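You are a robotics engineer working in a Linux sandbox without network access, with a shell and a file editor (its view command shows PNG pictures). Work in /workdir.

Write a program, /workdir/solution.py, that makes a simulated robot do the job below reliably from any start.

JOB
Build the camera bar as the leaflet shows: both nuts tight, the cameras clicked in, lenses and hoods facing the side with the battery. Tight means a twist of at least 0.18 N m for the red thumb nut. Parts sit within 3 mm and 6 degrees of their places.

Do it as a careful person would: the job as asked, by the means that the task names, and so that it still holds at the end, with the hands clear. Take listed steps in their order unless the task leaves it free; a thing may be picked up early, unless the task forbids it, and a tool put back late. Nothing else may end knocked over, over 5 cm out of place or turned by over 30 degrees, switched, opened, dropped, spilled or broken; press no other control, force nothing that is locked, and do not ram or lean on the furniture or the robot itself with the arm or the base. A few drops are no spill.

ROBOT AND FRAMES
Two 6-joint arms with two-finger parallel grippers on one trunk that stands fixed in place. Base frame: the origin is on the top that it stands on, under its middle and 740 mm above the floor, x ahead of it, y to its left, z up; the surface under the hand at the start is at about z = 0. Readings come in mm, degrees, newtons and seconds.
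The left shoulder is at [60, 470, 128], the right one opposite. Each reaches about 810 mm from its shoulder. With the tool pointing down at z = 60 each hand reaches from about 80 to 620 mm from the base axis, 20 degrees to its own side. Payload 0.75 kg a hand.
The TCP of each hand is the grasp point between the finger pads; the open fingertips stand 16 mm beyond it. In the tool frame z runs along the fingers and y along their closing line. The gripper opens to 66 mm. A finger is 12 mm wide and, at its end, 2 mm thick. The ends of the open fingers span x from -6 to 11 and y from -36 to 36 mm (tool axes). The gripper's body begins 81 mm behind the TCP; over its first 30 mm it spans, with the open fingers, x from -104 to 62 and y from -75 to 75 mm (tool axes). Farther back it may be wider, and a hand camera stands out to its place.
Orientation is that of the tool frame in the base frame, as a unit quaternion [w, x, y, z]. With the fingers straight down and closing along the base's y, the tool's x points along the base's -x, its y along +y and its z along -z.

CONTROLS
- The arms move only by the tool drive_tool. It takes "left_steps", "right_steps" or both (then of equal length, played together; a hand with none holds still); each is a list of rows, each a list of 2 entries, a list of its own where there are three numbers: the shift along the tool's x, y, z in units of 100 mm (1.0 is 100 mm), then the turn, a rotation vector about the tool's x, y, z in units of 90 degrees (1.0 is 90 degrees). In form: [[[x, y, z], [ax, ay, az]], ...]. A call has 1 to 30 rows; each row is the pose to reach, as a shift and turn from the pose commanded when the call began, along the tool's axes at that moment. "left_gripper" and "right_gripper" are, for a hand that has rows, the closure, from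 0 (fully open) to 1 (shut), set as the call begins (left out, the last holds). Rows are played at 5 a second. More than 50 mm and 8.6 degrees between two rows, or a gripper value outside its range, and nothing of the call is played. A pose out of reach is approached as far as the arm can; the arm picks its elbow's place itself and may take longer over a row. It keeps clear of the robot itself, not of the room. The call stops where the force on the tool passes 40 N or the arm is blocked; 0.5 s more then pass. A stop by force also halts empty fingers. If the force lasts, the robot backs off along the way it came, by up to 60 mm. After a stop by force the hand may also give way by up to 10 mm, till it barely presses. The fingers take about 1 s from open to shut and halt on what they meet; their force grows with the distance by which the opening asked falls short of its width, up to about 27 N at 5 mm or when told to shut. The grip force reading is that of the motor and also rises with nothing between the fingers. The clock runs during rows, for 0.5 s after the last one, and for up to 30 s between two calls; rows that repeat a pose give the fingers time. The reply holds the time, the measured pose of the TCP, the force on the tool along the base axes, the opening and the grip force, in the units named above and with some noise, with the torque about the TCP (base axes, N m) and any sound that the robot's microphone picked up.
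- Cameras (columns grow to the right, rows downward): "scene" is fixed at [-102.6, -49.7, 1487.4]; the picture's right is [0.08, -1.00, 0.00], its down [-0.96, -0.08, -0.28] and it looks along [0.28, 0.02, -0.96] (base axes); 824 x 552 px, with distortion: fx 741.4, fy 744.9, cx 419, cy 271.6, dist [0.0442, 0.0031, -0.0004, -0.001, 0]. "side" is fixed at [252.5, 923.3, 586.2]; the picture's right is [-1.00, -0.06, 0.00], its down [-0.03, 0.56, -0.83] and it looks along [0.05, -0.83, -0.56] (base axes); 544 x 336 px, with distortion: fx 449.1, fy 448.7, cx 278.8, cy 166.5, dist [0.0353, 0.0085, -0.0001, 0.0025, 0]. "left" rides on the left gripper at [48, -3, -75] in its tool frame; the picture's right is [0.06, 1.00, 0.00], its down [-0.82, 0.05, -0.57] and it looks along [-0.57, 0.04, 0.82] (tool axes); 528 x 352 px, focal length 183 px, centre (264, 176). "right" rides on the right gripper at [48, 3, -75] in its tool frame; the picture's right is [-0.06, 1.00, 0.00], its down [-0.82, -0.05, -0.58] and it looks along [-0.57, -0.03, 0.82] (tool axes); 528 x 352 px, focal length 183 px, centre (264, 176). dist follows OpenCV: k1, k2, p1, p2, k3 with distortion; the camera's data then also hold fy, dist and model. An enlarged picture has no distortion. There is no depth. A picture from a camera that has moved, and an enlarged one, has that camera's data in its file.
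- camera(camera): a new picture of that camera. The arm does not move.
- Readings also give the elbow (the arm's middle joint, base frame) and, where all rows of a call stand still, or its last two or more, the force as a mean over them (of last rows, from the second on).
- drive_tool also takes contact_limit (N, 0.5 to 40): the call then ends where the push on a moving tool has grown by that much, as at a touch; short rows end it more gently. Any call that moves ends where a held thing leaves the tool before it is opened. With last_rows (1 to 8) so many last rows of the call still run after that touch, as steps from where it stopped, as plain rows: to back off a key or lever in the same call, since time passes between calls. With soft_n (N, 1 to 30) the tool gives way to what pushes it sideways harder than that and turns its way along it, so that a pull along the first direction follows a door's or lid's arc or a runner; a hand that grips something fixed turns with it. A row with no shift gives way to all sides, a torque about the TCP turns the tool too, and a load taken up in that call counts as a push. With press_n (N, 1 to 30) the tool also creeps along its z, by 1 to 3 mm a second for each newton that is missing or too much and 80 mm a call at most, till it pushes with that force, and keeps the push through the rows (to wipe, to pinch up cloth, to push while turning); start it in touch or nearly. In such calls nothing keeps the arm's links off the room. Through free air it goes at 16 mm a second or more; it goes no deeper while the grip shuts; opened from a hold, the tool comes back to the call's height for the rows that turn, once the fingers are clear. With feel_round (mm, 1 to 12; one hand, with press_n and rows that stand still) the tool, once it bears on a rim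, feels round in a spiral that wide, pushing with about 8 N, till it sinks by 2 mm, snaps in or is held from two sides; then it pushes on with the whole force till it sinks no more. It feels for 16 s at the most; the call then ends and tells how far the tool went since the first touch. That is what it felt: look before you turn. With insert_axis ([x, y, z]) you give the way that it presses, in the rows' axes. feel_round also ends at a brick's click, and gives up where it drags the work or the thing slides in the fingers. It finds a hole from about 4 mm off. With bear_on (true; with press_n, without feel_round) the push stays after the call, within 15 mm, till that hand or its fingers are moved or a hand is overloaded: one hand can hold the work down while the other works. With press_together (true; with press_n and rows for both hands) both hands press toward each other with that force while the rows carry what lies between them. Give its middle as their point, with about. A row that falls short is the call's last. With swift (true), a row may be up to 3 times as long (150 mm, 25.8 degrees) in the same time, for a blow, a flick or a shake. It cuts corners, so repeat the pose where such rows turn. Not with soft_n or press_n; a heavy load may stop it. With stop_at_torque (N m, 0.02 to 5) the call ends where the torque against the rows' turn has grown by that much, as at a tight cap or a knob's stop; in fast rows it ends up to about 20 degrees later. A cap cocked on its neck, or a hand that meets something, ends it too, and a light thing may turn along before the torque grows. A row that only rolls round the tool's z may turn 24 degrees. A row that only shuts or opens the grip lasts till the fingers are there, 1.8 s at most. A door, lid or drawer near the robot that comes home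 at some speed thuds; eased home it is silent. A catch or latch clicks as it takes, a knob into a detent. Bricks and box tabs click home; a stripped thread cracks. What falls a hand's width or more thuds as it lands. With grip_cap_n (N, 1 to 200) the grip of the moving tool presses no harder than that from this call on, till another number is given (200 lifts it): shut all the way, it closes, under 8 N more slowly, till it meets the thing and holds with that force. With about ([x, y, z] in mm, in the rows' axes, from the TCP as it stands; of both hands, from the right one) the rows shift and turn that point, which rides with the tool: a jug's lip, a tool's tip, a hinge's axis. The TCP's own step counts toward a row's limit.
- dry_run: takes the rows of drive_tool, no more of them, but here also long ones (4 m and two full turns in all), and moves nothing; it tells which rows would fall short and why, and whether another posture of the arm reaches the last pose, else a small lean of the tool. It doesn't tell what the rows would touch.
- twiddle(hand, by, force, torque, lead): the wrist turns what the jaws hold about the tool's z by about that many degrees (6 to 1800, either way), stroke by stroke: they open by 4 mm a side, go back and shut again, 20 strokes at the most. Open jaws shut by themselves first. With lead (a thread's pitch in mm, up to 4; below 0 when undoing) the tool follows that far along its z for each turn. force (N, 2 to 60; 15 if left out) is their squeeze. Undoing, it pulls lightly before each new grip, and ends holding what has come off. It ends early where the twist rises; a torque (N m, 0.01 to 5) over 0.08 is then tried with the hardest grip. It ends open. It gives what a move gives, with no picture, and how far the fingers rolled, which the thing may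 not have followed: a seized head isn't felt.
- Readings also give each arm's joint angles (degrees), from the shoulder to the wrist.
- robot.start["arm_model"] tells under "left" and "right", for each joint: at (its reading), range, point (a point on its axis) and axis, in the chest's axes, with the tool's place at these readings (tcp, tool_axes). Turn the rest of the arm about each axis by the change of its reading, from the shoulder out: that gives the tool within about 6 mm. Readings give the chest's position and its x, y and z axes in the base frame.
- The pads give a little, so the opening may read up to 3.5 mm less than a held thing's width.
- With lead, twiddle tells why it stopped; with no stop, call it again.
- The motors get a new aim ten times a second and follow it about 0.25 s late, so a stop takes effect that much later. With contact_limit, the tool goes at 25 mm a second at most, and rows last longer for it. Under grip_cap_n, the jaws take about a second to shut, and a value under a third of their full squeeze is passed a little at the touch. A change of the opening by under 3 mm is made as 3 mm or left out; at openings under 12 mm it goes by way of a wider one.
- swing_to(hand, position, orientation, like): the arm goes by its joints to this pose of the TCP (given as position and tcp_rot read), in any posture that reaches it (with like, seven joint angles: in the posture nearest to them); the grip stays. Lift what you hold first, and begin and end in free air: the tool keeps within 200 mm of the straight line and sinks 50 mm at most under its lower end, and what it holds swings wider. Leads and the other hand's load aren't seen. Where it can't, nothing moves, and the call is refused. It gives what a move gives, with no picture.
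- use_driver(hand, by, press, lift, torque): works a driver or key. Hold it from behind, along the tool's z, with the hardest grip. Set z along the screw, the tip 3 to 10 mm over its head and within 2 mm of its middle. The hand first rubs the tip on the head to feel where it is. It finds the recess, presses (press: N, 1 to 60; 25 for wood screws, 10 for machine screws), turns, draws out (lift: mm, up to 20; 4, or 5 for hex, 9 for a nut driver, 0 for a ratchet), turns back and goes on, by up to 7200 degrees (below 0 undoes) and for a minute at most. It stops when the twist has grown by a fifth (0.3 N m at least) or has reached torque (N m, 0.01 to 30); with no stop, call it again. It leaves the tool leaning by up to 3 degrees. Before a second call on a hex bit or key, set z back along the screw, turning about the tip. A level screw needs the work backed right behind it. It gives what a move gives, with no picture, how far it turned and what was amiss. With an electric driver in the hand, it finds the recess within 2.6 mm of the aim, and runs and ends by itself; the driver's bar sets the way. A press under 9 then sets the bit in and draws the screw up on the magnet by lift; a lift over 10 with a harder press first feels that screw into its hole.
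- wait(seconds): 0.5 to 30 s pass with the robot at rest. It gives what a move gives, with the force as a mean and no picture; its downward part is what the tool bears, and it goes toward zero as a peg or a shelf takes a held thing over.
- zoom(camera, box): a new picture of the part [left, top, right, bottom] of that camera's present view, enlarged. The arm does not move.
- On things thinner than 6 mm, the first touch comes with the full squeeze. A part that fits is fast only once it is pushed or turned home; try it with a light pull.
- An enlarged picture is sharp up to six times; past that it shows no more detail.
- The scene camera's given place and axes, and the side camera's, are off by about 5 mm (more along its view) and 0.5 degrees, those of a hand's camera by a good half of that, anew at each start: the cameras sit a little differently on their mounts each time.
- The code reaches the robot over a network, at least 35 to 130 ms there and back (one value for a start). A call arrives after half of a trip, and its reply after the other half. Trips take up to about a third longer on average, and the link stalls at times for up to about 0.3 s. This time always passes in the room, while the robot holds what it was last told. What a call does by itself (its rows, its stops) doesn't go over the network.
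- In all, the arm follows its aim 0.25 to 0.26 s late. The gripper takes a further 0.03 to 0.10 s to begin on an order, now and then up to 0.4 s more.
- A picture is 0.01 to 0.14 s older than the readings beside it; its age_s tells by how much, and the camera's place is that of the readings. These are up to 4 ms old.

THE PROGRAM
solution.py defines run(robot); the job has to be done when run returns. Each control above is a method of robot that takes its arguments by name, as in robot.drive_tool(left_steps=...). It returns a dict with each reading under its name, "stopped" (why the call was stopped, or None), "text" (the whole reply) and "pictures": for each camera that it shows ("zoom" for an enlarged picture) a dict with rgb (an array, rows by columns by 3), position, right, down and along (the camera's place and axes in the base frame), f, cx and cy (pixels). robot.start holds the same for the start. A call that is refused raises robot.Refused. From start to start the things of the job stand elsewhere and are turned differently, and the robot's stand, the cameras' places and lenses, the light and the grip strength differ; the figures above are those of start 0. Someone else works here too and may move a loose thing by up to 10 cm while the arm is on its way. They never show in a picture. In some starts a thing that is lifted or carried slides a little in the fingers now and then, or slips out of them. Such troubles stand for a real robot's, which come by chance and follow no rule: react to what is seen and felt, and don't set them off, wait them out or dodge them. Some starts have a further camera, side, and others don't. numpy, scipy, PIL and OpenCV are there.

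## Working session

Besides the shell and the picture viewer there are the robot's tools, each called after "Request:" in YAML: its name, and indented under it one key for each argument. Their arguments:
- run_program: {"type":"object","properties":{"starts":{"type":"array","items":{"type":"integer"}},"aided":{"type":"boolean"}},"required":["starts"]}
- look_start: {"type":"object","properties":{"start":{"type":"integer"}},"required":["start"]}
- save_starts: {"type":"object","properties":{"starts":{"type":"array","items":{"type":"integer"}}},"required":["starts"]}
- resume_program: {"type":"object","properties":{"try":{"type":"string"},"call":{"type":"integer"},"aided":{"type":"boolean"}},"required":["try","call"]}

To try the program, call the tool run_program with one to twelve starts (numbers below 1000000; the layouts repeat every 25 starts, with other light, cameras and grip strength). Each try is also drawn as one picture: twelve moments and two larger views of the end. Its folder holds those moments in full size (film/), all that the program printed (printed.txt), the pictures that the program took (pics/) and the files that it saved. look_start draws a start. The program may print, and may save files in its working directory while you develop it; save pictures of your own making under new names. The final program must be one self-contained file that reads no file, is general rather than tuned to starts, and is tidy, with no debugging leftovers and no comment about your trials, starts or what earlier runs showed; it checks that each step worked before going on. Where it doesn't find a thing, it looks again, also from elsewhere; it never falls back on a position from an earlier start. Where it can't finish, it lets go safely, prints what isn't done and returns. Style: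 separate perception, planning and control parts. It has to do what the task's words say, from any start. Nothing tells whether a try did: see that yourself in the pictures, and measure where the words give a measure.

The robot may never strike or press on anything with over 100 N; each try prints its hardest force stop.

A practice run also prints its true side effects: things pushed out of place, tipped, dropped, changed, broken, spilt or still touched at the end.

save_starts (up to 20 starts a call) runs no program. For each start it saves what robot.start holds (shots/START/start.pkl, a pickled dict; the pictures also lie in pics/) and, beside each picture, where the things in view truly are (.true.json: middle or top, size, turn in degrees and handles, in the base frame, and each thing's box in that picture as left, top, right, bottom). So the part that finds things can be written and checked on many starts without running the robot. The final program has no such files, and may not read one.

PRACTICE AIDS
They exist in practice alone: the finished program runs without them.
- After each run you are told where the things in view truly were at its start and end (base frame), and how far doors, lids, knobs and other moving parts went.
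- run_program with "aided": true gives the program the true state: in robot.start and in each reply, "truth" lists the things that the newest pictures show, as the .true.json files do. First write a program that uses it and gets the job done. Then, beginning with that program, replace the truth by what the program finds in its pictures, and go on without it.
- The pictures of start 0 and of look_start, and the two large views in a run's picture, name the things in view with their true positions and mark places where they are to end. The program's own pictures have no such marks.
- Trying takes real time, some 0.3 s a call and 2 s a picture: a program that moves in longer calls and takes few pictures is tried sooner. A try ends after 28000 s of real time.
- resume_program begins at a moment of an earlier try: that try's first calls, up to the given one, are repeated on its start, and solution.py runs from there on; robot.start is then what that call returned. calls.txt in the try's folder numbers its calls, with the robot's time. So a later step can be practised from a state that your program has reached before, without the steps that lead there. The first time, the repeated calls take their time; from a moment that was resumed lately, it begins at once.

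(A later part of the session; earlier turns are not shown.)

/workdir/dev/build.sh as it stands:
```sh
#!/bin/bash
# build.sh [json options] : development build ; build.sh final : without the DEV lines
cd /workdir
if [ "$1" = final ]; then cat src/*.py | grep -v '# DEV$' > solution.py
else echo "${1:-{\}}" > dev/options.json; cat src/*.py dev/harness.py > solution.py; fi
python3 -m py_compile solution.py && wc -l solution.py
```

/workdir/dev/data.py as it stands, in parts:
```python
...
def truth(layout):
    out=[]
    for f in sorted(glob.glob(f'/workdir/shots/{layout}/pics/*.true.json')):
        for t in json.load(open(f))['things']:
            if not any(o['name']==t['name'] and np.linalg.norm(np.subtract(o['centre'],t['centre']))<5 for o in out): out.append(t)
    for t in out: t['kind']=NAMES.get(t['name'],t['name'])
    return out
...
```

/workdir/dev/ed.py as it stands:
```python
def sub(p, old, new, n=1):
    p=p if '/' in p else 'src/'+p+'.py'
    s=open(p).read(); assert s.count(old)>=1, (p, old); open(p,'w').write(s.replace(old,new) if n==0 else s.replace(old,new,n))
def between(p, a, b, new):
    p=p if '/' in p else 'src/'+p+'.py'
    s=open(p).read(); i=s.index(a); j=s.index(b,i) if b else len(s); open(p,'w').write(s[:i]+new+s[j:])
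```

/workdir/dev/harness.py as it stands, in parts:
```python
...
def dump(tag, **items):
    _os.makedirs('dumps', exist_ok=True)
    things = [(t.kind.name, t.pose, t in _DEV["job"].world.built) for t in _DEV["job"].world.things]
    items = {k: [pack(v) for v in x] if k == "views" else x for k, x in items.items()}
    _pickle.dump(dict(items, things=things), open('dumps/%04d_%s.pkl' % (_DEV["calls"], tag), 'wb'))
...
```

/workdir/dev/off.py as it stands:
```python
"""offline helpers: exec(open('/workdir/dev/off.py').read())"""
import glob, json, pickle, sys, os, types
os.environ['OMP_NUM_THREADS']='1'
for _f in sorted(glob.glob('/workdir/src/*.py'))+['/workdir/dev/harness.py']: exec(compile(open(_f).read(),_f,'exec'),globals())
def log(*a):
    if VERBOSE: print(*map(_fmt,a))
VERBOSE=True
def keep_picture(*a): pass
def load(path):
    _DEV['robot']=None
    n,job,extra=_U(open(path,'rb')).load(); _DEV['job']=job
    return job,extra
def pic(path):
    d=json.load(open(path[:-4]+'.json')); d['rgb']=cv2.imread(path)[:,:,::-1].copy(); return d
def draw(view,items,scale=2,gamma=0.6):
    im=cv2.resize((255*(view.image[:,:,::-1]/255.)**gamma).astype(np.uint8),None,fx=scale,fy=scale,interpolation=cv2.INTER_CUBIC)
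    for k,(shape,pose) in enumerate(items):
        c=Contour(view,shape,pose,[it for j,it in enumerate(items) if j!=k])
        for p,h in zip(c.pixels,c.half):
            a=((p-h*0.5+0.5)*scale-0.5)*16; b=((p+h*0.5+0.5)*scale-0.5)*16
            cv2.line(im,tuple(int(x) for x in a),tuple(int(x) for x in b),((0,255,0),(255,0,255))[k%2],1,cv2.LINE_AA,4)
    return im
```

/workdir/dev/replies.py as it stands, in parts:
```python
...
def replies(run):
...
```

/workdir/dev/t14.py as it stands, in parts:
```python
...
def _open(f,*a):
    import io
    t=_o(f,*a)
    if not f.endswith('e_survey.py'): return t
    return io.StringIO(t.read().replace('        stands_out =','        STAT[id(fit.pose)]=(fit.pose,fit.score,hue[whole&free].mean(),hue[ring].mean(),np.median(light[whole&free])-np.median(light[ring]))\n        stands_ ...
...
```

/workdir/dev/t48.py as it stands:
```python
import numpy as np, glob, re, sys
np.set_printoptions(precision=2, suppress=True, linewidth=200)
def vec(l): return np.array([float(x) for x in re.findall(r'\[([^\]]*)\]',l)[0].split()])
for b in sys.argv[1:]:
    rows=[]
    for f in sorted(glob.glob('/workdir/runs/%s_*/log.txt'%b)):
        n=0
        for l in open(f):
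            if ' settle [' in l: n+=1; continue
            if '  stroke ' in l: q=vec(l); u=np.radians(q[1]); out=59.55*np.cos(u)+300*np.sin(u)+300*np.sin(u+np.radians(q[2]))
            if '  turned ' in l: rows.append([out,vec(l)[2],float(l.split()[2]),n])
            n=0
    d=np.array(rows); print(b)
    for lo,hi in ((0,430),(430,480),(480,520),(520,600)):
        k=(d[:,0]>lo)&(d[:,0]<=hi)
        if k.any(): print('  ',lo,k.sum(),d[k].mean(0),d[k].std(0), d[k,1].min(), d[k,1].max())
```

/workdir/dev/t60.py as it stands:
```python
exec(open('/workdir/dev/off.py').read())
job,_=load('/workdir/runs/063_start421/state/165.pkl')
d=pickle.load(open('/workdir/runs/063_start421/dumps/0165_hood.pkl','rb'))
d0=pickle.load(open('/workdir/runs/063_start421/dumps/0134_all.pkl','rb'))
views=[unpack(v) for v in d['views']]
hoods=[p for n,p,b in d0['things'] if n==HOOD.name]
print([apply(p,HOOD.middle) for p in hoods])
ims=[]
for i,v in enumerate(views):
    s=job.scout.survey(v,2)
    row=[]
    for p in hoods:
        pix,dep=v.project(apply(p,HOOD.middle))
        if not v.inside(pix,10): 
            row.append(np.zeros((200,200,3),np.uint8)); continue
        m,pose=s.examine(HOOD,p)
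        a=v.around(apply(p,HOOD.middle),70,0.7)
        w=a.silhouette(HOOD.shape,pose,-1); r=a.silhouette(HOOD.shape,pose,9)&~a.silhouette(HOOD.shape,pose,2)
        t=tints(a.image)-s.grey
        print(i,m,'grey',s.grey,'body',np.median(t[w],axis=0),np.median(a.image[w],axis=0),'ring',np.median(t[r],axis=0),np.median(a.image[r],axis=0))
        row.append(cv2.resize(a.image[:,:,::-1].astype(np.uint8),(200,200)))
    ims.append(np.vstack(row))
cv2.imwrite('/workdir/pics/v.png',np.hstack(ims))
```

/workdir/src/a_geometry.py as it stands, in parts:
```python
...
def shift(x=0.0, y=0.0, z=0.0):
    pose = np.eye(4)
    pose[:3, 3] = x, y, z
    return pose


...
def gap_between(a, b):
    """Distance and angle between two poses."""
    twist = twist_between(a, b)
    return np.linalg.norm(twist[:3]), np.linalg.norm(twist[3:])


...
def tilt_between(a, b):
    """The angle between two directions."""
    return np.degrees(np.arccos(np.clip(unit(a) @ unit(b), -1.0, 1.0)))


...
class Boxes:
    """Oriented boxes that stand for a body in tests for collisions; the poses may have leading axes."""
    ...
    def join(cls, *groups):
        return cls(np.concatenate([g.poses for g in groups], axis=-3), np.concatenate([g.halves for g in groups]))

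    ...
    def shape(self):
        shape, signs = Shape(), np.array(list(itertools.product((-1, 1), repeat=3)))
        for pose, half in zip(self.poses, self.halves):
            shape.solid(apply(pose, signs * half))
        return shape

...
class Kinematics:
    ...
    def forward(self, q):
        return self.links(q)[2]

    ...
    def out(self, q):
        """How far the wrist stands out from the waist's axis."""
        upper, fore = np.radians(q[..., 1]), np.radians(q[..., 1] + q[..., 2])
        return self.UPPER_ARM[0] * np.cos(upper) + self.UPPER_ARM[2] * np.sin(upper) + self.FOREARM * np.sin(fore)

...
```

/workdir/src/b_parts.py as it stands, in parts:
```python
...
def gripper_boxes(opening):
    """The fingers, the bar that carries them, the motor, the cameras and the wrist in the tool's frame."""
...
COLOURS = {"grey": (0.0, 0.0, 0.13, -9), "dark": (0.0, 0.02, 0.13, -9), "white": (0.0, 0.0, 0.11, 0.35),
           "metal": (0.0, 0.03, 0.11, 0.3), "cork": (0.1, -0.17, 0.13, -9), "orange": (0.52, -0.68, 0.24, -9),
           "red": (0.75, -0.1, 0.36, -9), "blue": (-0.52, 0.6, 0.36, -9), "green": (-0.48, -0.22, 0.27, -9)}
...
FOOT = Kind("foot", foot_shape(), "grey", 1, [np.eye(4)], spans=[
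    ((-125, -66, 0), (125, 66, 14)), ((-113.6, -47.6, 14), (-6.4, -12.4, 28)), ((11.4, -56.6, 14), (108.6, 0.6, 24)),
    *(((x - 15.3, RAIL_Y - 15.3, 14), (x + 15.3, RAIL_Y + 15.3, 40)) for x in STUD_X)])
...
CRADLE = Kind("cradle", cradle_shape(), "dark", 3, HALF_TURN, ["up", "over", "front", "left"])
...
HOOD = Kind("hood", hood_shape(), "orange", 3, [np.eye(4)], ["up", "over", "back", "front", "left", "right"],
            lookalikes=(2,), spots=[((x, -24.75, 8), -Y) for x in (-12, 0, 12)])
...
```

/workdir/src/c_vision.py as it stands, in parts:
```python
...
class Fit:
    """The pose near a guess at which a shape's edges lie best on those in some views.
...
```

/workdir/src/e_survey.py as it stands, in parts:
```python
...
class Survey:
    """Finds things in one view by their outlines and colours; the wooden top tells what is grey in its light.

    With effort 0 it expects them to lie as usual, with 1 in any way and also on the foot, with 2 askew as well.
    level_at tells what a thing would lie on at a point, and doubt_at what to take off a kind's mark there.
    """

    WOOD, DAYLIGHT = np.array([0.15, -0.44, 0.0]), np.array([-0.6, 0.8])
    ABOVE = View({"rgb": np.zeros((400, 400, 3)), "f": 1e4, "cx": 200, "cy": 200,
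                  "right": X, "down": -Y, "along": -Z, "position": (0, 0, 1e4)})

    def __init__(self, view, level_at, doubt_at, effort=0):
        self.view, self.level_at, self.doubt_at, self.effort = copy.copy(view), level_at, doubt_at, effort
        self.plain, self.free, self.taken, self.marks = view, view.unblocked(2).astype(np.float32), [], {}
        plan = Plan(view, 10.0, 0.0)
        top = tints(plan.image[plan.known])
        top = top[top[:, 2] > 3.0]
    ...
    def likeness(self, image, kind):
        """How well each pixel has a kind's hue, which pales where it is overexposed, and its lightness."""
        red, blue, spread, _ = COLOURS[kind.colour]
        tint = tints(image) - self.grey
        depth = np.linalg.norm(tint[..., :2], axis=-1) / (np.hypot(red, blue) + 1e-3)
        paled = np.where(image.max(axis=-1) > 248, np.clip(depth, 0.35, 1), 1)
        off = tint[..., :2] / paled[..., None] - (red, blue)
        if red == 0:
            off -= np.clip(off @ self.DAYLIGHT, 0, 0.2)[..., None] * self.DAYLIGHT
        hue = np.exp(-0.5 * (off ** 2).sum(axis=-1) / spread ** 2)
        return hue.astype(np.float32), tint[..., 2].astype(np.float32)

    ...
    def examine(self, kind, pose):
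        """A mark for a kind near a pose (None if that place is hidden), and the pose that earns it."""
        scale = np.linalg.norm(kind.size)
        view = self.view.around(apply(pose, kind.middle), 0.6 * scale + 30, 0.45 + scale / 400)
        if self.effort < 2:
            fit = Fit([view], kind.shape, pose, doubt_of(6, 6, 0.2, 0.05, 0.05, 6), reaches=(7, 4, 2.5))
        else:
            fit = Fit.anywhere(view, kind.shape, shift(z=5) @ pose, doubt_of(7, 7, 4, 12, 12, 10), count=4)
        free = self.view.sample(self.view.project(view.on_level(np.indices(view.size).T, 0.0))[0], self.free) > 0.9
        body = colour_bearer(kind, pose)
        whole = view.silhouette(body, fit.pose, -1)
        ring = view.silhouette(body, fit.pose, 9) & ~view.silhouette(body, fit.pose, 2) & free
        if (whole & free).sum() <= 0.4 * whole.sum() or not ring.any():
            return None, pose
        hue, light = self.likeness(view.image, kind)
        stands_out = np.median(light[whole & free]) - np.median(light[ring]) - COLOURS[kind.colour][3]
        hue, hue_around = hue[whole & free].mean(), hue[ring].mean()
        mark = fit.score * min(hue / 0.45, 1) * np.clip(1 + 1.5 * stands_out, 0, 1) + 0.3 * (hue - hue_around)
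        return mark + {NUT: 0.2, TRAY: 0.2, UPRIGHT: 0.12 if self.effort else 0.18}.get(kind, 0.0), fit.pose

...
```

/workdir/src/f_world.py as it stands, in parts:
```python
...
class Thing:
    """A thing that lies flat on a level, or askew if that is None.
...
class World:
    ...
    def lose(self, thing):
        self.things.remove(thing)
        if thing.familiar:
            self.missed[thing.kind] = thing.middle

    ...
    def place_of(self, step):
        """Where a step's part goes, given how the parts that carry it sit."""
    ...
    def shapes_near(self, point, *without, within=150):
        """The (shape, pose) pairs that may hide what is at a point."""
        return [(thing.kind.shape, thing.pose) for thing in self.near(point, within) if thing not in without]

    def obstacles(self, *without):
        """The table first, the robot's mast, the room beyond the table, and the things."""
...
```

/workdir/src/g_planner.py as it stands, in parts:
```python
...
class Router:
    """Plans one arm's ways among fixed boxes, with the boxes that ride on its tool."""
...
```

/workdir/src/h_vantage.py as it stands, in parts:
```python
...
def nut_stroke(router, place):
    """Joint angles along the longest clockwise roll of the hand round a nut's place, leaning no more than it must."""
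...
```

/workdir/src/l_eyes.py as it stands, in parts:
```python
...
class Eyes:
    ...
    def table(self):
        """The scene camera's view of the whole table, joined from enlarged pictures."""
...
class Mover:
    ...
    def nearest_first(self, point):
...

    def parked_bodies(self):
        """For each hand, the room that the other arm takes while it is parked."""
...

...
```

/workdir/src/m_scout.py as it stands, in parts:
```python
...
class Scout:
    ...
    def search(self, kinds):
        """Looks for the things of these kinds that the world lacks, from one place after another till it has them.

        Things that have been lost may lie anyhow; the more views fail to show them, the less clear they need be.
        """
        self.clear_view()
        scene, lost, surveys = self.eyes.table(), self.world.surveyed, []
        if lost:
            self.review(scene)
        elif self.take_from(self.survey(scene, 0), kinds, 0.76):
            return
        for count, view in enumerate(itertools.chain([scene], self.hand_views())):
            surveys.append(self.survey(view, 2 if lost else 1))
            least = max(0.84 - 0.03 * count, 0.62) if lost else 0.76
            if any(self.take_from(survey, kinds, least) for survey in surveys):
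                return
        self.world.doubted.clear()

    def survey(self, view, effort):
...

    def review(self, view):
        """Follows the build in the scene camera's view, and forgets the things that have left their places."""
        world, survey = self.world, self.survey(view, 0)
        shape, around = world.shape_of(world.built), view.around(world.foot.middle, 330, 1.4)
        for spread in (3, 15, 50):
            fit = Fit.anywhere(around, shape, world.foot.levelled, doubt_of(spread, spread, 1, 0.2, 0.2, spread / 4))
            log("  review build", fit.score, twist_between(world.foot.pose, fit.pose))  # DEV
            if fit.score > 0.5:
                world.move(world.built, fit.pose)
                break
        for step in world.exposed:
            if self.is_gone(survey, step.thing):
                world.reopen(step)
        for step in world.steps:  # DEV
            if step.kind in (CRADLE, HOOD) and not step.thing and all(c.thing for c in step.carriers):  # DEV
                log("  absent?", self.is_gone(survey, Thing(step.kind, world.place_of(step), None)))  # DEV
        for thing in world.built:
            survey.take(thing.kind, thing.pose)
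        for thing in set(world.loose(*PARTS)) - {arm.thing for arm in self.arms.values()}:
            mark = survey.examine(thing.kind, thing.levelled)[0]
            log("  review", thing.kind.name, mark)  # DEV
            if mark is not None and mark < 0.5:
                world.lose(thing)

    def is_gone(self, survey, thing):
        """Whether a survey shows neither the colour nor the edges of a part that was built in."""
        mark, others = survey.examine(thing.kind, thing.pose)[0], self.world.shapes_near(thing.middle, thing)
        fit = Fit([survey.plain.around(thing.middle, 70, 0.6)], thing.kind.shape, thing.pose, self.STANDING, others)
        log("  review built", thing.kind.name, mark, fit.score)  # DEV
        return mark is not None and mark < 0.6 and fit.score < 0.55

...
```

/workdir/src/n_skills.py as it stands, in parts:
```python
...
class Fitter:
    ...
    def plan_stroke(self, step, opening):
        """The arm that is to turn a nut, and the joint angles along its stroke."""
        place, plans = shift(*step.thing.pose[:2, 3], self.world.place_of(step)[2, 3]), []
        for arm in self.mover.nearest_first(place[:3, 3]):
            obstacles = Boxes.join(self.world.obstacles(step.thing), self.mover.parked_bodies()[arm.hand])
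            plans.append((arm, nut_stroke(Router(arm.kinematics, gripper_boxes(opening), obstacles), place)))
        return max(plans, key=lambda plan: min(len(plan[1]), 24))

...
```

```bash
cd /workdir; head -c 600 shots/902/pics/000_scene.true.json; echo; python3 - <<'EOF'
import cv2, numpy as np, json, glob
rows=[]
for f in glob.glob('shots/*/pics/000_scene.true.json'):
    n=int(f.split('/')[1]); im=cv2.imread(f.replace('.true.json','.png'))
    if im is None: continue
    d=json.load(open(f)); d=d if isinstance(d,list) else d.get('things',d)
    for t in d:
        if 'box' not in t: continue
        l,tp,r,b=map(int,t['box'])
        if r-l>70 or b-tp>70: continue
        m=np.zeros(im.shape[:2],bool); m[max(tp-5,0):b+5,max(l-5,0):r+5]=1; m[max(tp-1,0):b+1,max(l-1,0):r+1]=0
        if m.any(): rows.append((np.median(im[m].mean(1)),n,t['name']))
for r in sorted(rows)[::-1][:45]: print('%.0f %d %s'%r,end='; ')
EOF
```

```text
{"time_s": 0.0, "things": [{"name": "camera bar foot", "centre": [356.0, -27.0, 20.0], "size": [250.0, 132.0, 40.0], "yaw": -86.0, "tilt": 0, "foot_top_z": [0.0, 40.0], "box": [368, 235, 535, 363]}, {"name": "upright", "centre": [390.0, 365.0, 67.0], "size": [20.0, 20.0, 126.0], "yaw": -90.0, "tilt": 0, "foot_top_z": [4.0, 130.0], "box": [686, 404, 727, 424]}, {"name": "upright", "centre": [390.0, 300.0, 67.0], "size": [20.0, 20.0, 126.0], "yaw": -90.0, "tilt": 0, "foot_top_z": [4.0, 130.0], "box": [643, 388, 680, 406]}, {"name": "camera rail", "centre": [462.0, 265.0, 15.0], "size": [268.0, 3
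228 935 sun hood; 227 925 camera cradle; 227 8 red thumb nut; 226 421 sun hood; 224 901 camera cradle; 222 7 bar battery; 218 921 sun hood; 209 987 sun hood; 206 1002 bar camera; 204 964 sun hood; 202 421 camera cradle; 201 935 camera cradle; 200 917 sun hood; 196 977 camera cradle; 196 421 camera cradle; 194 926 camera cradle; 192 1012 camera cradle; 191 921 camera cradle; 191 2 bar camera; 191 1035 sun hood; 189 903 camera cradle; 188 935 red thumb nut; 187 937 sun hood; 185 962 green recorder; 184 1012 sun hood; 184 977 bar camera; 183 1007 camera cradle; 183 985 sun hood; 182 987 green recorder; 182 908 red thumb nut; 181 924 bar camera; 180 911 green recorder; 179 937 green recorder; 176 1037 green recorder; 175 921 camera cradle; 174 908 camera cradle; 174 1027 bar camera; 172 914 sun hood; 170 985 camera cradle; 170 939 camera cradle; 170 1002 red thumb nut; 170 960 camera cradle; 170 943 bar camera; 169 952 camera cradle; 168 12 sun hood; 
```

```bash
cd /workdir; for s in 418 420; do grep -B14 -A3 "did not shut on the nut" runs/061_start$s/log.txt | cut -c1-140; echo; done; python3 dev/t48.py 059 061; grep -h "  stroke " runs/061_*/log.txt runs/059_*/log.txt | awk '{print $3,$4,$6,$7}' | tr '\n' ';'
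```

```text
 343    settle [-0.28 -0.33 2.43 -0.07 -0.06 0.02]
 348   turned 23.50 [-1.32 -0.49 -1.32 -2.05 3.73 39.79] None
 351    settle [0.33 0.1 0.81 -0 -0 0.34]
 355   turned 23.60 [-1.26 -0.18 0.44 -2.29 3.48 39.77] None
 358    settle [0.6 0.16 -3.33 0.28 0.14 -0.16]
 359    settle [-1.14 1.04 0.44 0.14 0.05 -0.04]
 360    settle [0.27 -1.06 0.2 -0.6 -0.35 0.18]
 365   turned 23.60 [-2.18 0.18 1.99 -1.59 3.77 39.88] None
 368    settle [0.13 -0.25 -1.66 -0.31 -0.1 0.11]
 372   turned 24.30 [-0.57 -0.03 4.71 -2.15 3.58 40.24] None
 375    settle [0.34 -0.11 -3.83 -0.09 0.01 0.13]
 376    settle [-0.22 0.05 -8.52 0.2 0.22 -0.13]
 377    settle [-0.71 0.12 -3.59 0.42 0.34 -0.16]
 380     ! drive_tool stopped in row 2 (left hand): the held thing left the tool; the commanded pose is now the measured one []
 380 MISHAP the fingers did not shut on the nut 
 383   travel left [-8 -5 35 0 30 0] 2
 394   review build 0.79 [0.16 0.3 -0.5 0.32 0.38 -0.22]
 394   review built nut 1.12 0.72

 433    settle [-0.06 -0.55 0.41 -0.14 -0.01 -0.04]
 434   landed [0 0] [-0.86 -0.22 0.04] [7.3 -14.1 3.7]
 435   landed [0 0] [-1.27 -0.44 -7.25] [-0.9 2.2 4.1]
 438   drawn back 0 [1.05 1.2 0.23 0.02 -0.41 0.13]
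 440   build 0.75 231.57 [-0.8 0.33 0.46 0.24 0.48 0.47]
 440   refine rail 2 0.77 111.52 [-0.08 -0.2 -0.03 -0.13 0.03 0.06]
 440   refine foot 1 0.76 113.46 [0.52 -0.01 -0.02 -0.1 -0.13 -0.43]
 440   seat 0.70 44.68 [-0.12 -0.26 7.16 0.29 1.46 -1.36]
 440   stroke left 33 [-62.88 44.4 37.37 0.02 90.06 -160]
 440   travel left [-63 45 30 0 97 -160] 2
 444   build 0.72 329.81 [0.76 -0.43 -0.03 -0.09 -0.06 -0.22]
 444   refine rail 3 0.69 166.63 [-0.09 -0.01 -0.01 0.06 0.1 0.08]
 444   refine foot 1 0.75 161.12 [0.07 0.03 0.01 -0.09 -0 -0.06]
 445    settle [0.62 -0.07 -0.16 -0.01 -0.09 0.18]
 447 MISHAP the fingers did not shut on the nut 
 450   travel left [-8 -5 35 0 30 0] 2
 464   review build 0.82 [-0.65 0.11 0.94 -0.06 -0.15 0.14]
 464   review built nut 0.99 0.61

059
   0 21 [413.15   0.27  23.91   1.29] [8.31 0.82 0.79 0.82] -1.07 1.56
   430 28 [469.27  -0.07  23.52   1.32] [4.36 1.17 0.67 0.89] -2.51 1.49
   480 57 [503.92  -0.2   23.54   1.56] [13.69  1.05  0.66  0.94] -2.25 2.18
   520 72 [544.11  -0.14  23.36   1.62] [6.75 2.04 0.52 1.15] -4.45 7.32
061
   430 22 [471.54   0.34  23.21   1.59] [4.11 0.96 0.24 0.94] -1.41 2.33
   480 51 [496.63   0.17  23.16   1.61] [14.29  1.09  0.35  0.93] -2.63 3.12
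   520 102 [540.55   1.11  23.5    1.78] [9.37 1.82 0.58 1.07] -3.19 6.9
left 33 32.1 59.72;right 33 36.19 51.96;left 33 42.8 39.54;right 33 31.72 59.03;left 33 39.22 46.58;right 33 22.91 74.21;left 33 43.15 40.54;left 33 45.35 36.72;left 33 42.14 40.29;right 33 22.48 73.5;left 33 35.33 53.65;right 33 38.88 47.04;left 33 44.8 36.33;right 33 41.28 42.6;left 33 43.7 38.32;left 33 43.95 37.95;right 33 24.5 70.38;left 33 25.71 69.47;left 33 44.4 37.37;right 33 28.02 64.9;right 33 34.77 54.03;left 33 37.36 49.34;left 33 43.34 39.02;right 33 25.99 68.68;left 33 25.46 70.26;left 33 42.89 40.05;left 33 41.12 43.04;left 33 46.49 33.98;left 33 23.63 72.88;left 33 43.08 39.78;left 33 42.24 41.21;right 33 33.34 55.99;right 33 25.07 69.54;right 33 10.04 92.31;right 33 30.47 62.09;right 33 11.62 91.13;left 33 42.18 39.95;right 33 21.36 76.01;left 33 13.82 87.05;left 33 31.84 58.5;left 33 32.37 58.5;right 33 36.87 50.23;right 33 34.6 54.52;left 33 43.11 39.39;left 33 32.46 57.83;left 33 25.6 69.43;left 33 43.3 39.16;right 33 22.85 74.38;left 33 42.79 40.22;right 33 23.59 72.44;
```

```bash
cd /workdir; python3 - <<'EOF'
import re
def show(run,a,b):
    L=open(f'runs/{run}/replies.txt').read().split('\n')
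    for i in range(0,len(L)-1,2):
        n=int(L[i].split()[0])
        if a<=n<=b:
            t=L[i+1]
            print(L[i][:70], re.findall(r'left_position: \[[^\]]*\]',t), re.findall(r'left_joint angles: \[[^\]]*\]',t), re.findall(r'left_width: [\d.]+',t), re.findall(r'left_wrist_force: \[[^\]]*\]',t))
show('061_start420',441,448); print(); show('061_start418',365,380)
EOF
```

```text
441 swing_to {'hand': 'left', 'position': [316.79877323664897, -39.140 ['left_position: [317.8, -40.5, 184.5]'] ['left_joint angles: [63.2, 36.6, 0.0, 44.9, 0.2, 84.5, 3.5]'] ['left_width: 34.2'] ['left_wrist_force: [5.2, -10.7, 3.9]']
442 drive_tool {'left_gripper': 0.4545454545454546}  ['left_position: [318.0, -43.9, 177.3]'] ['left_joint angles: [62.7, 45.3, 0.0, 29.7, 1.9, 96.3, 160.8]'] ['left_width: 34.2'] ['left_wrist_force: [-7.3, 13.6, -6.1]']
443 camera {'camera': 'left'}  [] [] [] []
444 zoom {'camera': 'left', 'box': [165, 80, 347, 201]}  [] [] [] []
445 drive_tool {}  ['left_position: [321.6, -47.3, 149.2]'] ['left_joint angles: [62.5, 44.4, 0.0, 36.9, 1.9, 89.9, 160.4]'] ['left_width: 34.2'] ['left_wrist_force: [6.7, -15.5, 3.0]']
446 drive_tool {}  ['left_position: [321.4, -47.3, 146.7]'] ['left_joint angles: [62.5, 44.4, 0.0, 37.4, 1.9, 89.5, 160.4]'] ['left_width: 34.2'] ['left_wrist_force: [5.7, -12.2, 3.8]']
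447 drive_tool {'grip_cap_n': 13.0, 'left_gripper': 1.0}  ['left_position: [319.5, -46.9, 144.0]'] ['left_joint angles: [62.7, 44.2, 0.0, 38.1, 1.8, 89.3, 160.2]'] ['left_width: 29.1'] ['left_wrist_force: [-2.2, 2.1, -3.1]']
448 drive_tool {'grip_cap_n': 200.0, 'left_gripper': 0.407575757575757 ['left_position: [320.0, -47.5, 144.5]'] ['left_joint angles: [62.7, 44.2, 0.0, 38.1, 1.8, 89.0, 160.3]'] ['left_width: 39.0'] ['left_wrist_force: [3.4, -8.5, 2.0]']

365 drive_tool {'stop_at_torque': 0.12}  ['left_position: [357.6, -16.4, 148.8]'] ['left_joint angles: [58.5, 45.8, 0.0, 34.0, 0.0, 94.9, -160.9]'] ['left_width: 23.6'] ['left_wrist_force: [0.6, -1.2, -2.1]']
366 drive_tool {'grip_cap_n': 200.0, 'left_gripper': 0.454545454545454 ['left_position: [357.8, -16.4, 149.0]'] ['left_joint angles: [58.5, 45.8, 0.0, 34.0, 0.0, 94.9, -161.5]'] ['left_width: 35.6'] ['left_wrist_force: [-1.4, 2.0, -2.2]']
367 drive_tool {}  ['left_position: [359.0, -16.1, 149.7]'] ['left_joint angles: [58.4, 45.7, 0.0, 33.9, -0.1, 94.8, 53.8]'] ['left_width: 35.6'] ['left_wrist_force: [-4.8, 7.9, -3.8]']
368 drive_tool {}  ['left_position: [359.7, -16.3, 148.5]'] ['left_joint angles: [58.4, 45.7, 0.0, 34.2, -0.1, 94.4, 158.8]'] ['left_width: 35.6'] ['left_wrist_force: [-1.8, 3.8, -1.3]']
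369 drive_tool {}  ['left_position: [359.6, -16.1, 148.9]'] ['left_joint angles: [58.4, 45.7, 0.0, 34.2, -0.1, 94.5, 158.8]'] ['left_width: 35.6'] ['left_wrist_force: [3.1, -4.3, 0.7]']
370 drive_tool {'grip_cap_n': 13.0, 'left_gripper': 1.0}  ['left_position: [359.5, -16.2, 148.9]'] ['left_joint angles: [58.4, 45.7, 0.0, 34.2, -0.1, 94.5, 158.8]'] ['left_width: 23.9'] ['left_wrist_force: [0.9, -1.8, 0.4]']
371 drive_tool {'stop_at_torque': 0.12}  ['left_position: [358.5, -17.2, 149.7]'] ['left_joint angles: [58.5, 45.4, 0.0, 34.6, 0.1, 94.1, -56.0]'] ['left_width: 23.8'] ['left_wrist_force: [2.9, -6.4, 2.9]']
372 drive_tool {'stop_at_torque': 0.12}  ['left_position: [359.2, -16.6, 151.5]'] ['left_joint angles: [58.4, 45.5, 0.0, 34.0, -0.1, 94.6, -160.6]'] ['left_width: 24.3'] ['left_wrist_force: [2.8, -3.8, 0.8]']
373 drive_tool {'grip_cap_n': 200.0, 'left_gripper': 0.454545454545454 ['left_position: [359.3, -16.5, 151.4]'] ['left_joint angles: [58.4, 45.5, 0.0, 34.0, -0.1, 94.6, -160.5]'] ['left_width: 36.3'] ['left_wrist_force: [0.1, -0.5, -0.1]']
374 drive_tool {}  ['left_position: [359.3, -16.0, 150.0]'] ['left_joint angles: [58.4, 45.5, 0.0, 34.3, -0.1, 94.5, 54.0]'] ['left_width: 36.3'] ['left_wrist_force: [-4.3, 6.4, -2.9]']
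375 drive_tool {}  ['left_position: [359.5, -16.5, 150.7]'] ['left_joint angles: [58.4, 45.5, 0.0, 34.3, -0.1, 94.4, 158.8]'] ['left_width: 36.3'] ['left_wrist_force: [5.6, -8.5, 2.5]']
376 drive_tool {}  ['left_position: [360.0, -16.6, 155.4]'] ['left_joint angles: [58.4, 45.5, 0.0, 33.4, -0.1, 94.9, 159.0]'] ['left_width: 36.3'] ['left_wrist_force: [5.1, -7.3, 2.9]']
377 drive_tool {}  ['left_position: [360.4, -16.6, 150.4]'] ['left_joint angles: [58.3, 44.8, 0.0, 35.7, -0.1, 93.1, 159.0]'] ['left_width: 36.3'] ['left_wrist_force: [7.4, -13.1, 3.2]']
378 drive_tool {}  ['left_position: [359.7, -17.4, 149.2]'] ['left_joint angles: [58.4, 45.0, 0.0, 35.4, -0.1, 93.2, 158.9]'] ['left_width: 36.3'] ['left_wrist_force: [-3.8, 6.7, -1.1]']
379 drive_tool {}  ['left_position: [360.0, -18.3, 152.0]'] ['left_joint angles: [58.4, 45.1, 0.0, 34.8, -0.1, 93.4, 158.9]'] ['left_width: 36.3'] ['left_wrist_force: [-4.8, 8.8, -4.0]']
380 drive_tool {'grip_cap_n': 13.0, 'left_gripper': 1.0}  ['left_position: [358.0, -20.0, 158.9]'] ['left_joint angles: [58.7, 45.0, 0.0, 33.7, 0.0, 94.1, 159.1]'] ['left_width: 0.0'] ['left_wrist_force: [-5.3, 9.5, -3.9]']
```

```bash
cd /workdir; export OMP_NUM_THREADS=1; cat > dev/t61.py <<'EOF'
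exec(open('/workdir/dev/off.py').read())
import re
for run_ in sorted(glob.glob('/workdir/runs/06[1]_*')+glob.glob('/workdir/runs/059_*')):
    ns=[int(l.split()[0]) for l in open(run_+'/log.txt') if 'checkpoint over nut' in l]
    s=run_[-3:]
    for n in ns:
        job,(arm,step)=load(f'{run_}/state/{n}.pkl')
        w=job.world; place=shift(*w.place_of(step)[:3,3]); thing=arm.thing
        s+=' | '+arm.hand[0]+':'
        for a in job.arms.values():
            ob=Boxes.join(w.obstacles(thing), job.mover.parked_bodies()[a.hand])
            st=nut_stroke(Router(a.kinematics, gripper_boxes(36.), ob), place)
            s+=' %s %2d'%(a.hand[0],len(st))+(' out %3d el %2d lean %2d'%(a.kinematics.out(st[0]),st[0,2],round(tilt_between(a.kinematics.forward(st[0])[:3,2],-Z))) if len(st) else ' '*22)
    print(s)
EOF
python3 dev/t61.py
```

```text
400 | l: l 33 out 540 el 43 lean  0 r 33 out 525 el 51 lean  0 | l: l 23 out 553 el 34 lean 12 r 33 out 552 el 35 lean 10
401 | l: l 33 out 471 el 73 lean  0 r  9 out 552 el 35 lean 14 | l: l 33 out 546 el 39 lean  6 r 33 out 508 el 59 lean  0Traceback (most recent call last):
  File "/workdir/dev/t61.py", line 7, in <module>
    job,(arm,step)=load(f'{run_}/state/{n}.pkl')
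                   ~~~~^^^^^^^^^^^^^^^^^^^^^^^^^
  File "<string>", line 11, in load
FileNotFoundError: [Errno 2] No such file or directory: '/workdir/runs/059_start402/state/296.pkl'
```

```bash
cd /workdir; export OMP_NUM_THREADS=1; sed -i "s|    for n in ns:|    for n in [n for n in ns if os.path.exists(f'{run_}/state/{n}.pkl')]:|" dev/t61.py; python3 dev/t61.py; grep -n "    def go(" -A32 src/l_eyes.py; grep -n "    def park(" -A14 src/l_eyes.py
```

```text
400 | l: l 33 out 540 el 43 lean  0 r 33 out 525 el 51 lean  0 | l: l 23 out 553 el 34 lean 12 r 33 out 552 el 35 lean 10
401 | l: l 33 out 471 el 73 lean  0 r  9 out 552 el 35 lean 14 | l: l 33 out 546 el 39 lean  6 r 33 out 508 el 59 lean  0
402
403
404
405 | l: l 33 out 544 el 38 lean  2 r 33 out 542 el 40 lean  4 | r: l  0                       r 33 out 462 el 75 lean  0
406 | l: l 33 out 423 el 87 lean  0 r 33 out 547 el 39 lean 12 | l: l 33 out 510 el 57 lean  0 r 33 out 549 el 38 lean 14
407
408 | r: l 11 out 548 el 38 lean 14 r 33 out 519 el 54 lean  0 | l: l 33 out 545 el 39 lean  0 r 33 out 469 el 73 lean  0
409
410 | l: l 33 out 546 el 39 lean  0 r 33 out 546 el 40 lean  4 | r: l  0                       r 33 out 468 el 74 lean  0
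411 | l: l 33 out 543 el 41 lean  2 r 33 out 545 el 39 lean  6
412 | l: l 33 out 508 el 60 lean  0 r  6 out 552 el 36 lean 18 | l: l  9 out 552 el 37 lean 14 r 33 out 524 el 52 lean  0
413 | l: l 33 out 546 el 38 lean  2 r 33 out 547 el 37 lean 10 | r: l  0                       r 33 out 508 el 58 lean  0
414 | l: l 33 out 536 el 45 lean  0 r 33 out 545 el 40 lean  4 | r: l  0                       r 33 out 467 el 74 lean  0
415
416
417
418
419 | l: l 33 out 547 el 38 lean  4 r 33 out 544 el 39 lean  6
420
421 | r: l  8 out 550 el 36 lean 16 r 33 out 519 el 54 lean  0 | l: l 33 out 528 el 49 lean  0 r 33 out 494 el 64 lean  0
422
423
117:    def go(self, arm, joints, opening=None):
118-        self.park(self.other(arm))
119-        return self.travel(arm, joints, opening)
120-
121-    def go_near(self, arm, choices, costs=0.0):
122-        """Goes to the nearest of some rows of joint angles that can be reached; tells its index, or None."""
123-        for index in np.argsort(Router.stride(choices, arm.joints) + costs)[:5]:
124-            if self.go(arm, choices[index]):
125-                return index
126-        return None
113:    def park(self, arm):
114-        if np.abs(arm.joints - self.PARKED[arm.hand]).max() > 9 and not self.travel(arm, self.PARKED[arm.hand]):
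115-            raise Mishap(f"the {arm.hand} arm finds no way out")
116-
117-    def go(self, arm, joints, opening=None):
118-        self.park(self.other(arm))
119-        return self.travel(arm, joints, opening)
120-
121-    def go_near(self, arm, choices, costs=0.0):
122-        """Goes to the nearest of some rows of joint angles that can be reached; tells its index, or None."""
123-        for index in np.argsort(Router.stride(choices, arm.joints) + costs)[:5]:
124-            if self.go(arm, choices[index]):
125-                return index
126-        return None
```

```bash
cd /workdir; export OMP_NUM_THREADS=1; python3 - <<'EOF'
exec(open('dev/ed.py').read())
sub('n_skills','''        """The arm that is to turn a nut, and the joint angles along its stroke."""
        place, plans = shift(*step.thing.pose[:2, 3], self.world.place_of(step)[2, 3]), []
        for arm in self.mover.nearest_first(place[:3, 3]):
''','''        """The arm that is to turn a nut, the less stretched one if both can, and the joint angles along its stroke."""
        place, plans = shift(*step.thing.pose[:2, 3], self.world.place_of(step)[2, 3]), []
        for arm in sorted(self.mover.arms.values(), key=lambda arm: gap_between(arm.kinematics.shoulder, place)[0]):
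''')
sub('e_survey','''        stands_out = np.median(light[whole & free]) - np.median(light[ring]) - COLOURS[kind.colour][3]
''','''        due = min(np.median(light[ring]) + COLOURS[kind.colour][3], np.log(self.GLARE) - self.grey[2])
        stands_out = np.median(light[whole & free]) - due
''')
sub('e_survey','image.max(axis=-1) > 248','image.max(axis=-1) > self.GLARE')
sub('e_survey','''    WOOD, DAYLIGHT = np.array([0.15, -0.44, 0.0]), np.array([-0.6, 0.8])
''','''    WOOD, DAYLIGHT, GLARE = np.array([0.15, -0.44, 0.0]), np.array([-0.6, 0.8]), 248
''')
sub('m_scout','''            mark = survey.examine(thing.kind, thing.levelled)[0]
            log("  review", thing.kind.name, mark)  # DEV
            if mark is not None and mark < 0.5:
                world.lose(thing)
''','''            if self.is_gone(survey, thing):
                world.lose(thing)
''')
sub('m_scout','''        for step in world.steps:  # DEV
            if step.kind in (CRADLE, HOOD) and not step.thing and all(c.thing for c in step.carriers):  # DEV
                log("  absent?", self.is_gone(survey, Thing(step.kind, world.place_of(step), None)))  # DEV
''','')
sub('m_scout','''        """Whether a survey shows neither the colour nor the edges of a part that was built in."""
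        mark, others = survey.examine(thing.kind, thing.pose)[0], self.world.shapes_near(thing.middle, thing)
        fit = Fit([survey.plain.around(thing.middle, 70, 0.6)], thing.kind.shape, thing.pose, self.STANDING, others)
        log("  review built", thing.kind.name, mark, fit.score)  # DEV
''','''        """Whether a survey shows neither the colour nor the edges of a part where it was."""
        kind, pose, others = thing.kind, thing.levelled, self.world.shapes_near(thing.middle, thing)
        around = survey.plain.around(thing.middle, kind.size.max() / 2 + 45, 0.6)
        mark, fit = survey.examine(kind, pose)[0], Fit([around], kind.shape, pose, self.STANDING, others)
        log("  review", kind.name, mark, fit.score)  # DEV
''')
sub('m_scout','''        scene, lost, surveys = self.eyes.table(), self.world.surveyed, []
''','''        scene, lost, surveys = self.eyes.table(), self.world.surveyed, []
        dump("table", views=[scene]) if not lost else None  # DEV
''')
EOF
grep -n "level" src/n_skills.py | head -20; grep -n "def gap_between" -A5 src/a_geometry.py; grep -n "self.shoulder" src/a_geometry.py
```

```text
187:        thing.level = apply(pose, thing.kind.middle)[2] - thing.kind.height(pose) / 2
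82:def gap_between(a, b):
83-    """Distance and angle between two poses."""
84-    twist = twist_between(a, b)
85-    return np.linalg.norm(twist[:3]), np.linalg.norm(twist[3:])
86-
87-
310:        self.shoulder = shift(*np.array(start["chest position"]).round() + model["point"][1])
339:        upper = self.shoulder[:3, :3] @ self._spin(2, q[..., 0]) @ self._spin(1, q[..., 1])
342:        elbow = self.shoulder[:3, 3] + upper @ self.UPPER_ARM
344:        return frame(upper, self.shoulder[:3, 3]), frame(fore, elbow), frame(tool, tcp)
355:        return self.BASE_BOXES.at(shift(*self.shoulder[:2, 3]))
359:        tool = inverse(self.shoulder) @ tool
```

```bash
cd /workdir; export OMP_NUM_THREADS=1; cp dev/src_061/m_scout.py src/m_scout.py; python3 - <<'EOF'
exec(open('dev/ed.py').read())
sub('m_scout','''        for step in world.steps:  # DEV
            if step.kind in (CRADLE, HOOD) and not step.thing and all(c.thing for c in step.carriers):  # DEV
                log("  absent?", self.is_gone(survey, Thing(step.kind, world.place_of(step), None)))  # DEV
''','')
sub('m_scout','''        scene, lost, surveys = self.eyes.table(), self.world.surveyed, []
''','''        scene, lost, surveys = self.eyes.table(), self.world.surveyed, []
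        dump("table", views=[scene]) if not lost and kinds != [FOOT] else None  # DEV
''')
EOF
diff -r src dev/src_061; python3 dev/t60.py | cut -c1-24 | tr '\n' ' '; dev/build.sh '{}'; df -h /workdir | tail -1
```

```text
diff -r src/e_survey.py dev/src_061/e_survey.py
46c46
<     WOOD, DAYLIGHT, GLARE = np.array([0.15, -0.44, 0.0]), np.array([-0.6, 0.8]), 248
---
>     WOOD, DAYLIGHT = np.array([0.15, -0.44, 0.0]), np.array([-0.6, 0.8])
71c71
<         """How well each pixel has a kind's hue, which pales where it is overexposed, and its lightness."""
---
>         """How well each pixel has a kind's hue, and its lightness."""
74,76c74
<         depth = np.linalg.norm(tint[..., :2], axis=-1) / (np.hypot(red, blue) + 1e-3)
<         paled = np.where(image.max(axis=-1) > self.GLARE, np.clip(depth, 0.35, 1), 1)
<         off = tint[..., :2] / paled[..., None] - (red, blue)
---
>         off = tint[..., :2] - (red, blue)
137,138c135
<         due = min(np.median(light[ring]) + COLOURS[kind.colour][3], np.log(self.GLARE) - self.grey[2])
<         stands_out = np.median(light[whole & free]) - due
---
>         stands_out = np.median(light[whole & free]) - np.median(light[ring]) - COLOURS[kind.colour][3]
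diff -r src/m_scout.py dev/src_061/m_scout.py
80d79
<         dump("table", views=[scene]) if not lost and kinds != [FOOT] else None  # DEV
107a107,109
>         for step in world.steps:  # DEV
>             if step.kind in (CRADLE, HOOD) and not step.thing and all(c.thing for c in step.carriers):  # DEV
>                 log("  absent?", self.is_gone(survey, Thing(step.kind, world.place_of(step), None)))  # DEV
diff -r src/n_skills.py dev/src_061/n_skills.py
450c450
<         """The arm that is to turn a nut, the less stretched one if both can, and the joint angles along its stroke."""
---
>         """The arm that is to turn a nut, and the joint angles along its stroke."""
452c452
<         for arm in sorted(self.mover.arms.values(), key=lambda arm: gap_between(arm.kinematics.shoulder, place)[0]):
---
>         for arm in self.mover.nearest_first(place[:3, 3]):
[array([ 366.17, -348.21 0 1.133340137208696 grey 0 0.9758152854721804 gre 0 1.0422707256825048 gre 1 0.9279798382440884 gre 2 0.9125482212014436 gre 2 0.9498835980786279 gre 3 None grey [0.02 0.01 4 4 1.09334532515323 grey  4 0.9056402637496563 gre 5 1.0211250793109965 gre 6 None grey [ 0.04 -0.02 6 None grey [ 0.04 -0.02 6 None grey [ 0.04 -0.02 7 1.0447936364347952 gre 7 1.0008412065427494 gre 7 0.8893839844339226 gre 8 0.9763042090561066 gre 8 0.8980666092853108 gre 8 0.8599101831490034 gre 3364 solution.py
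/dev/vda        252G   29G   53G  36% /
```

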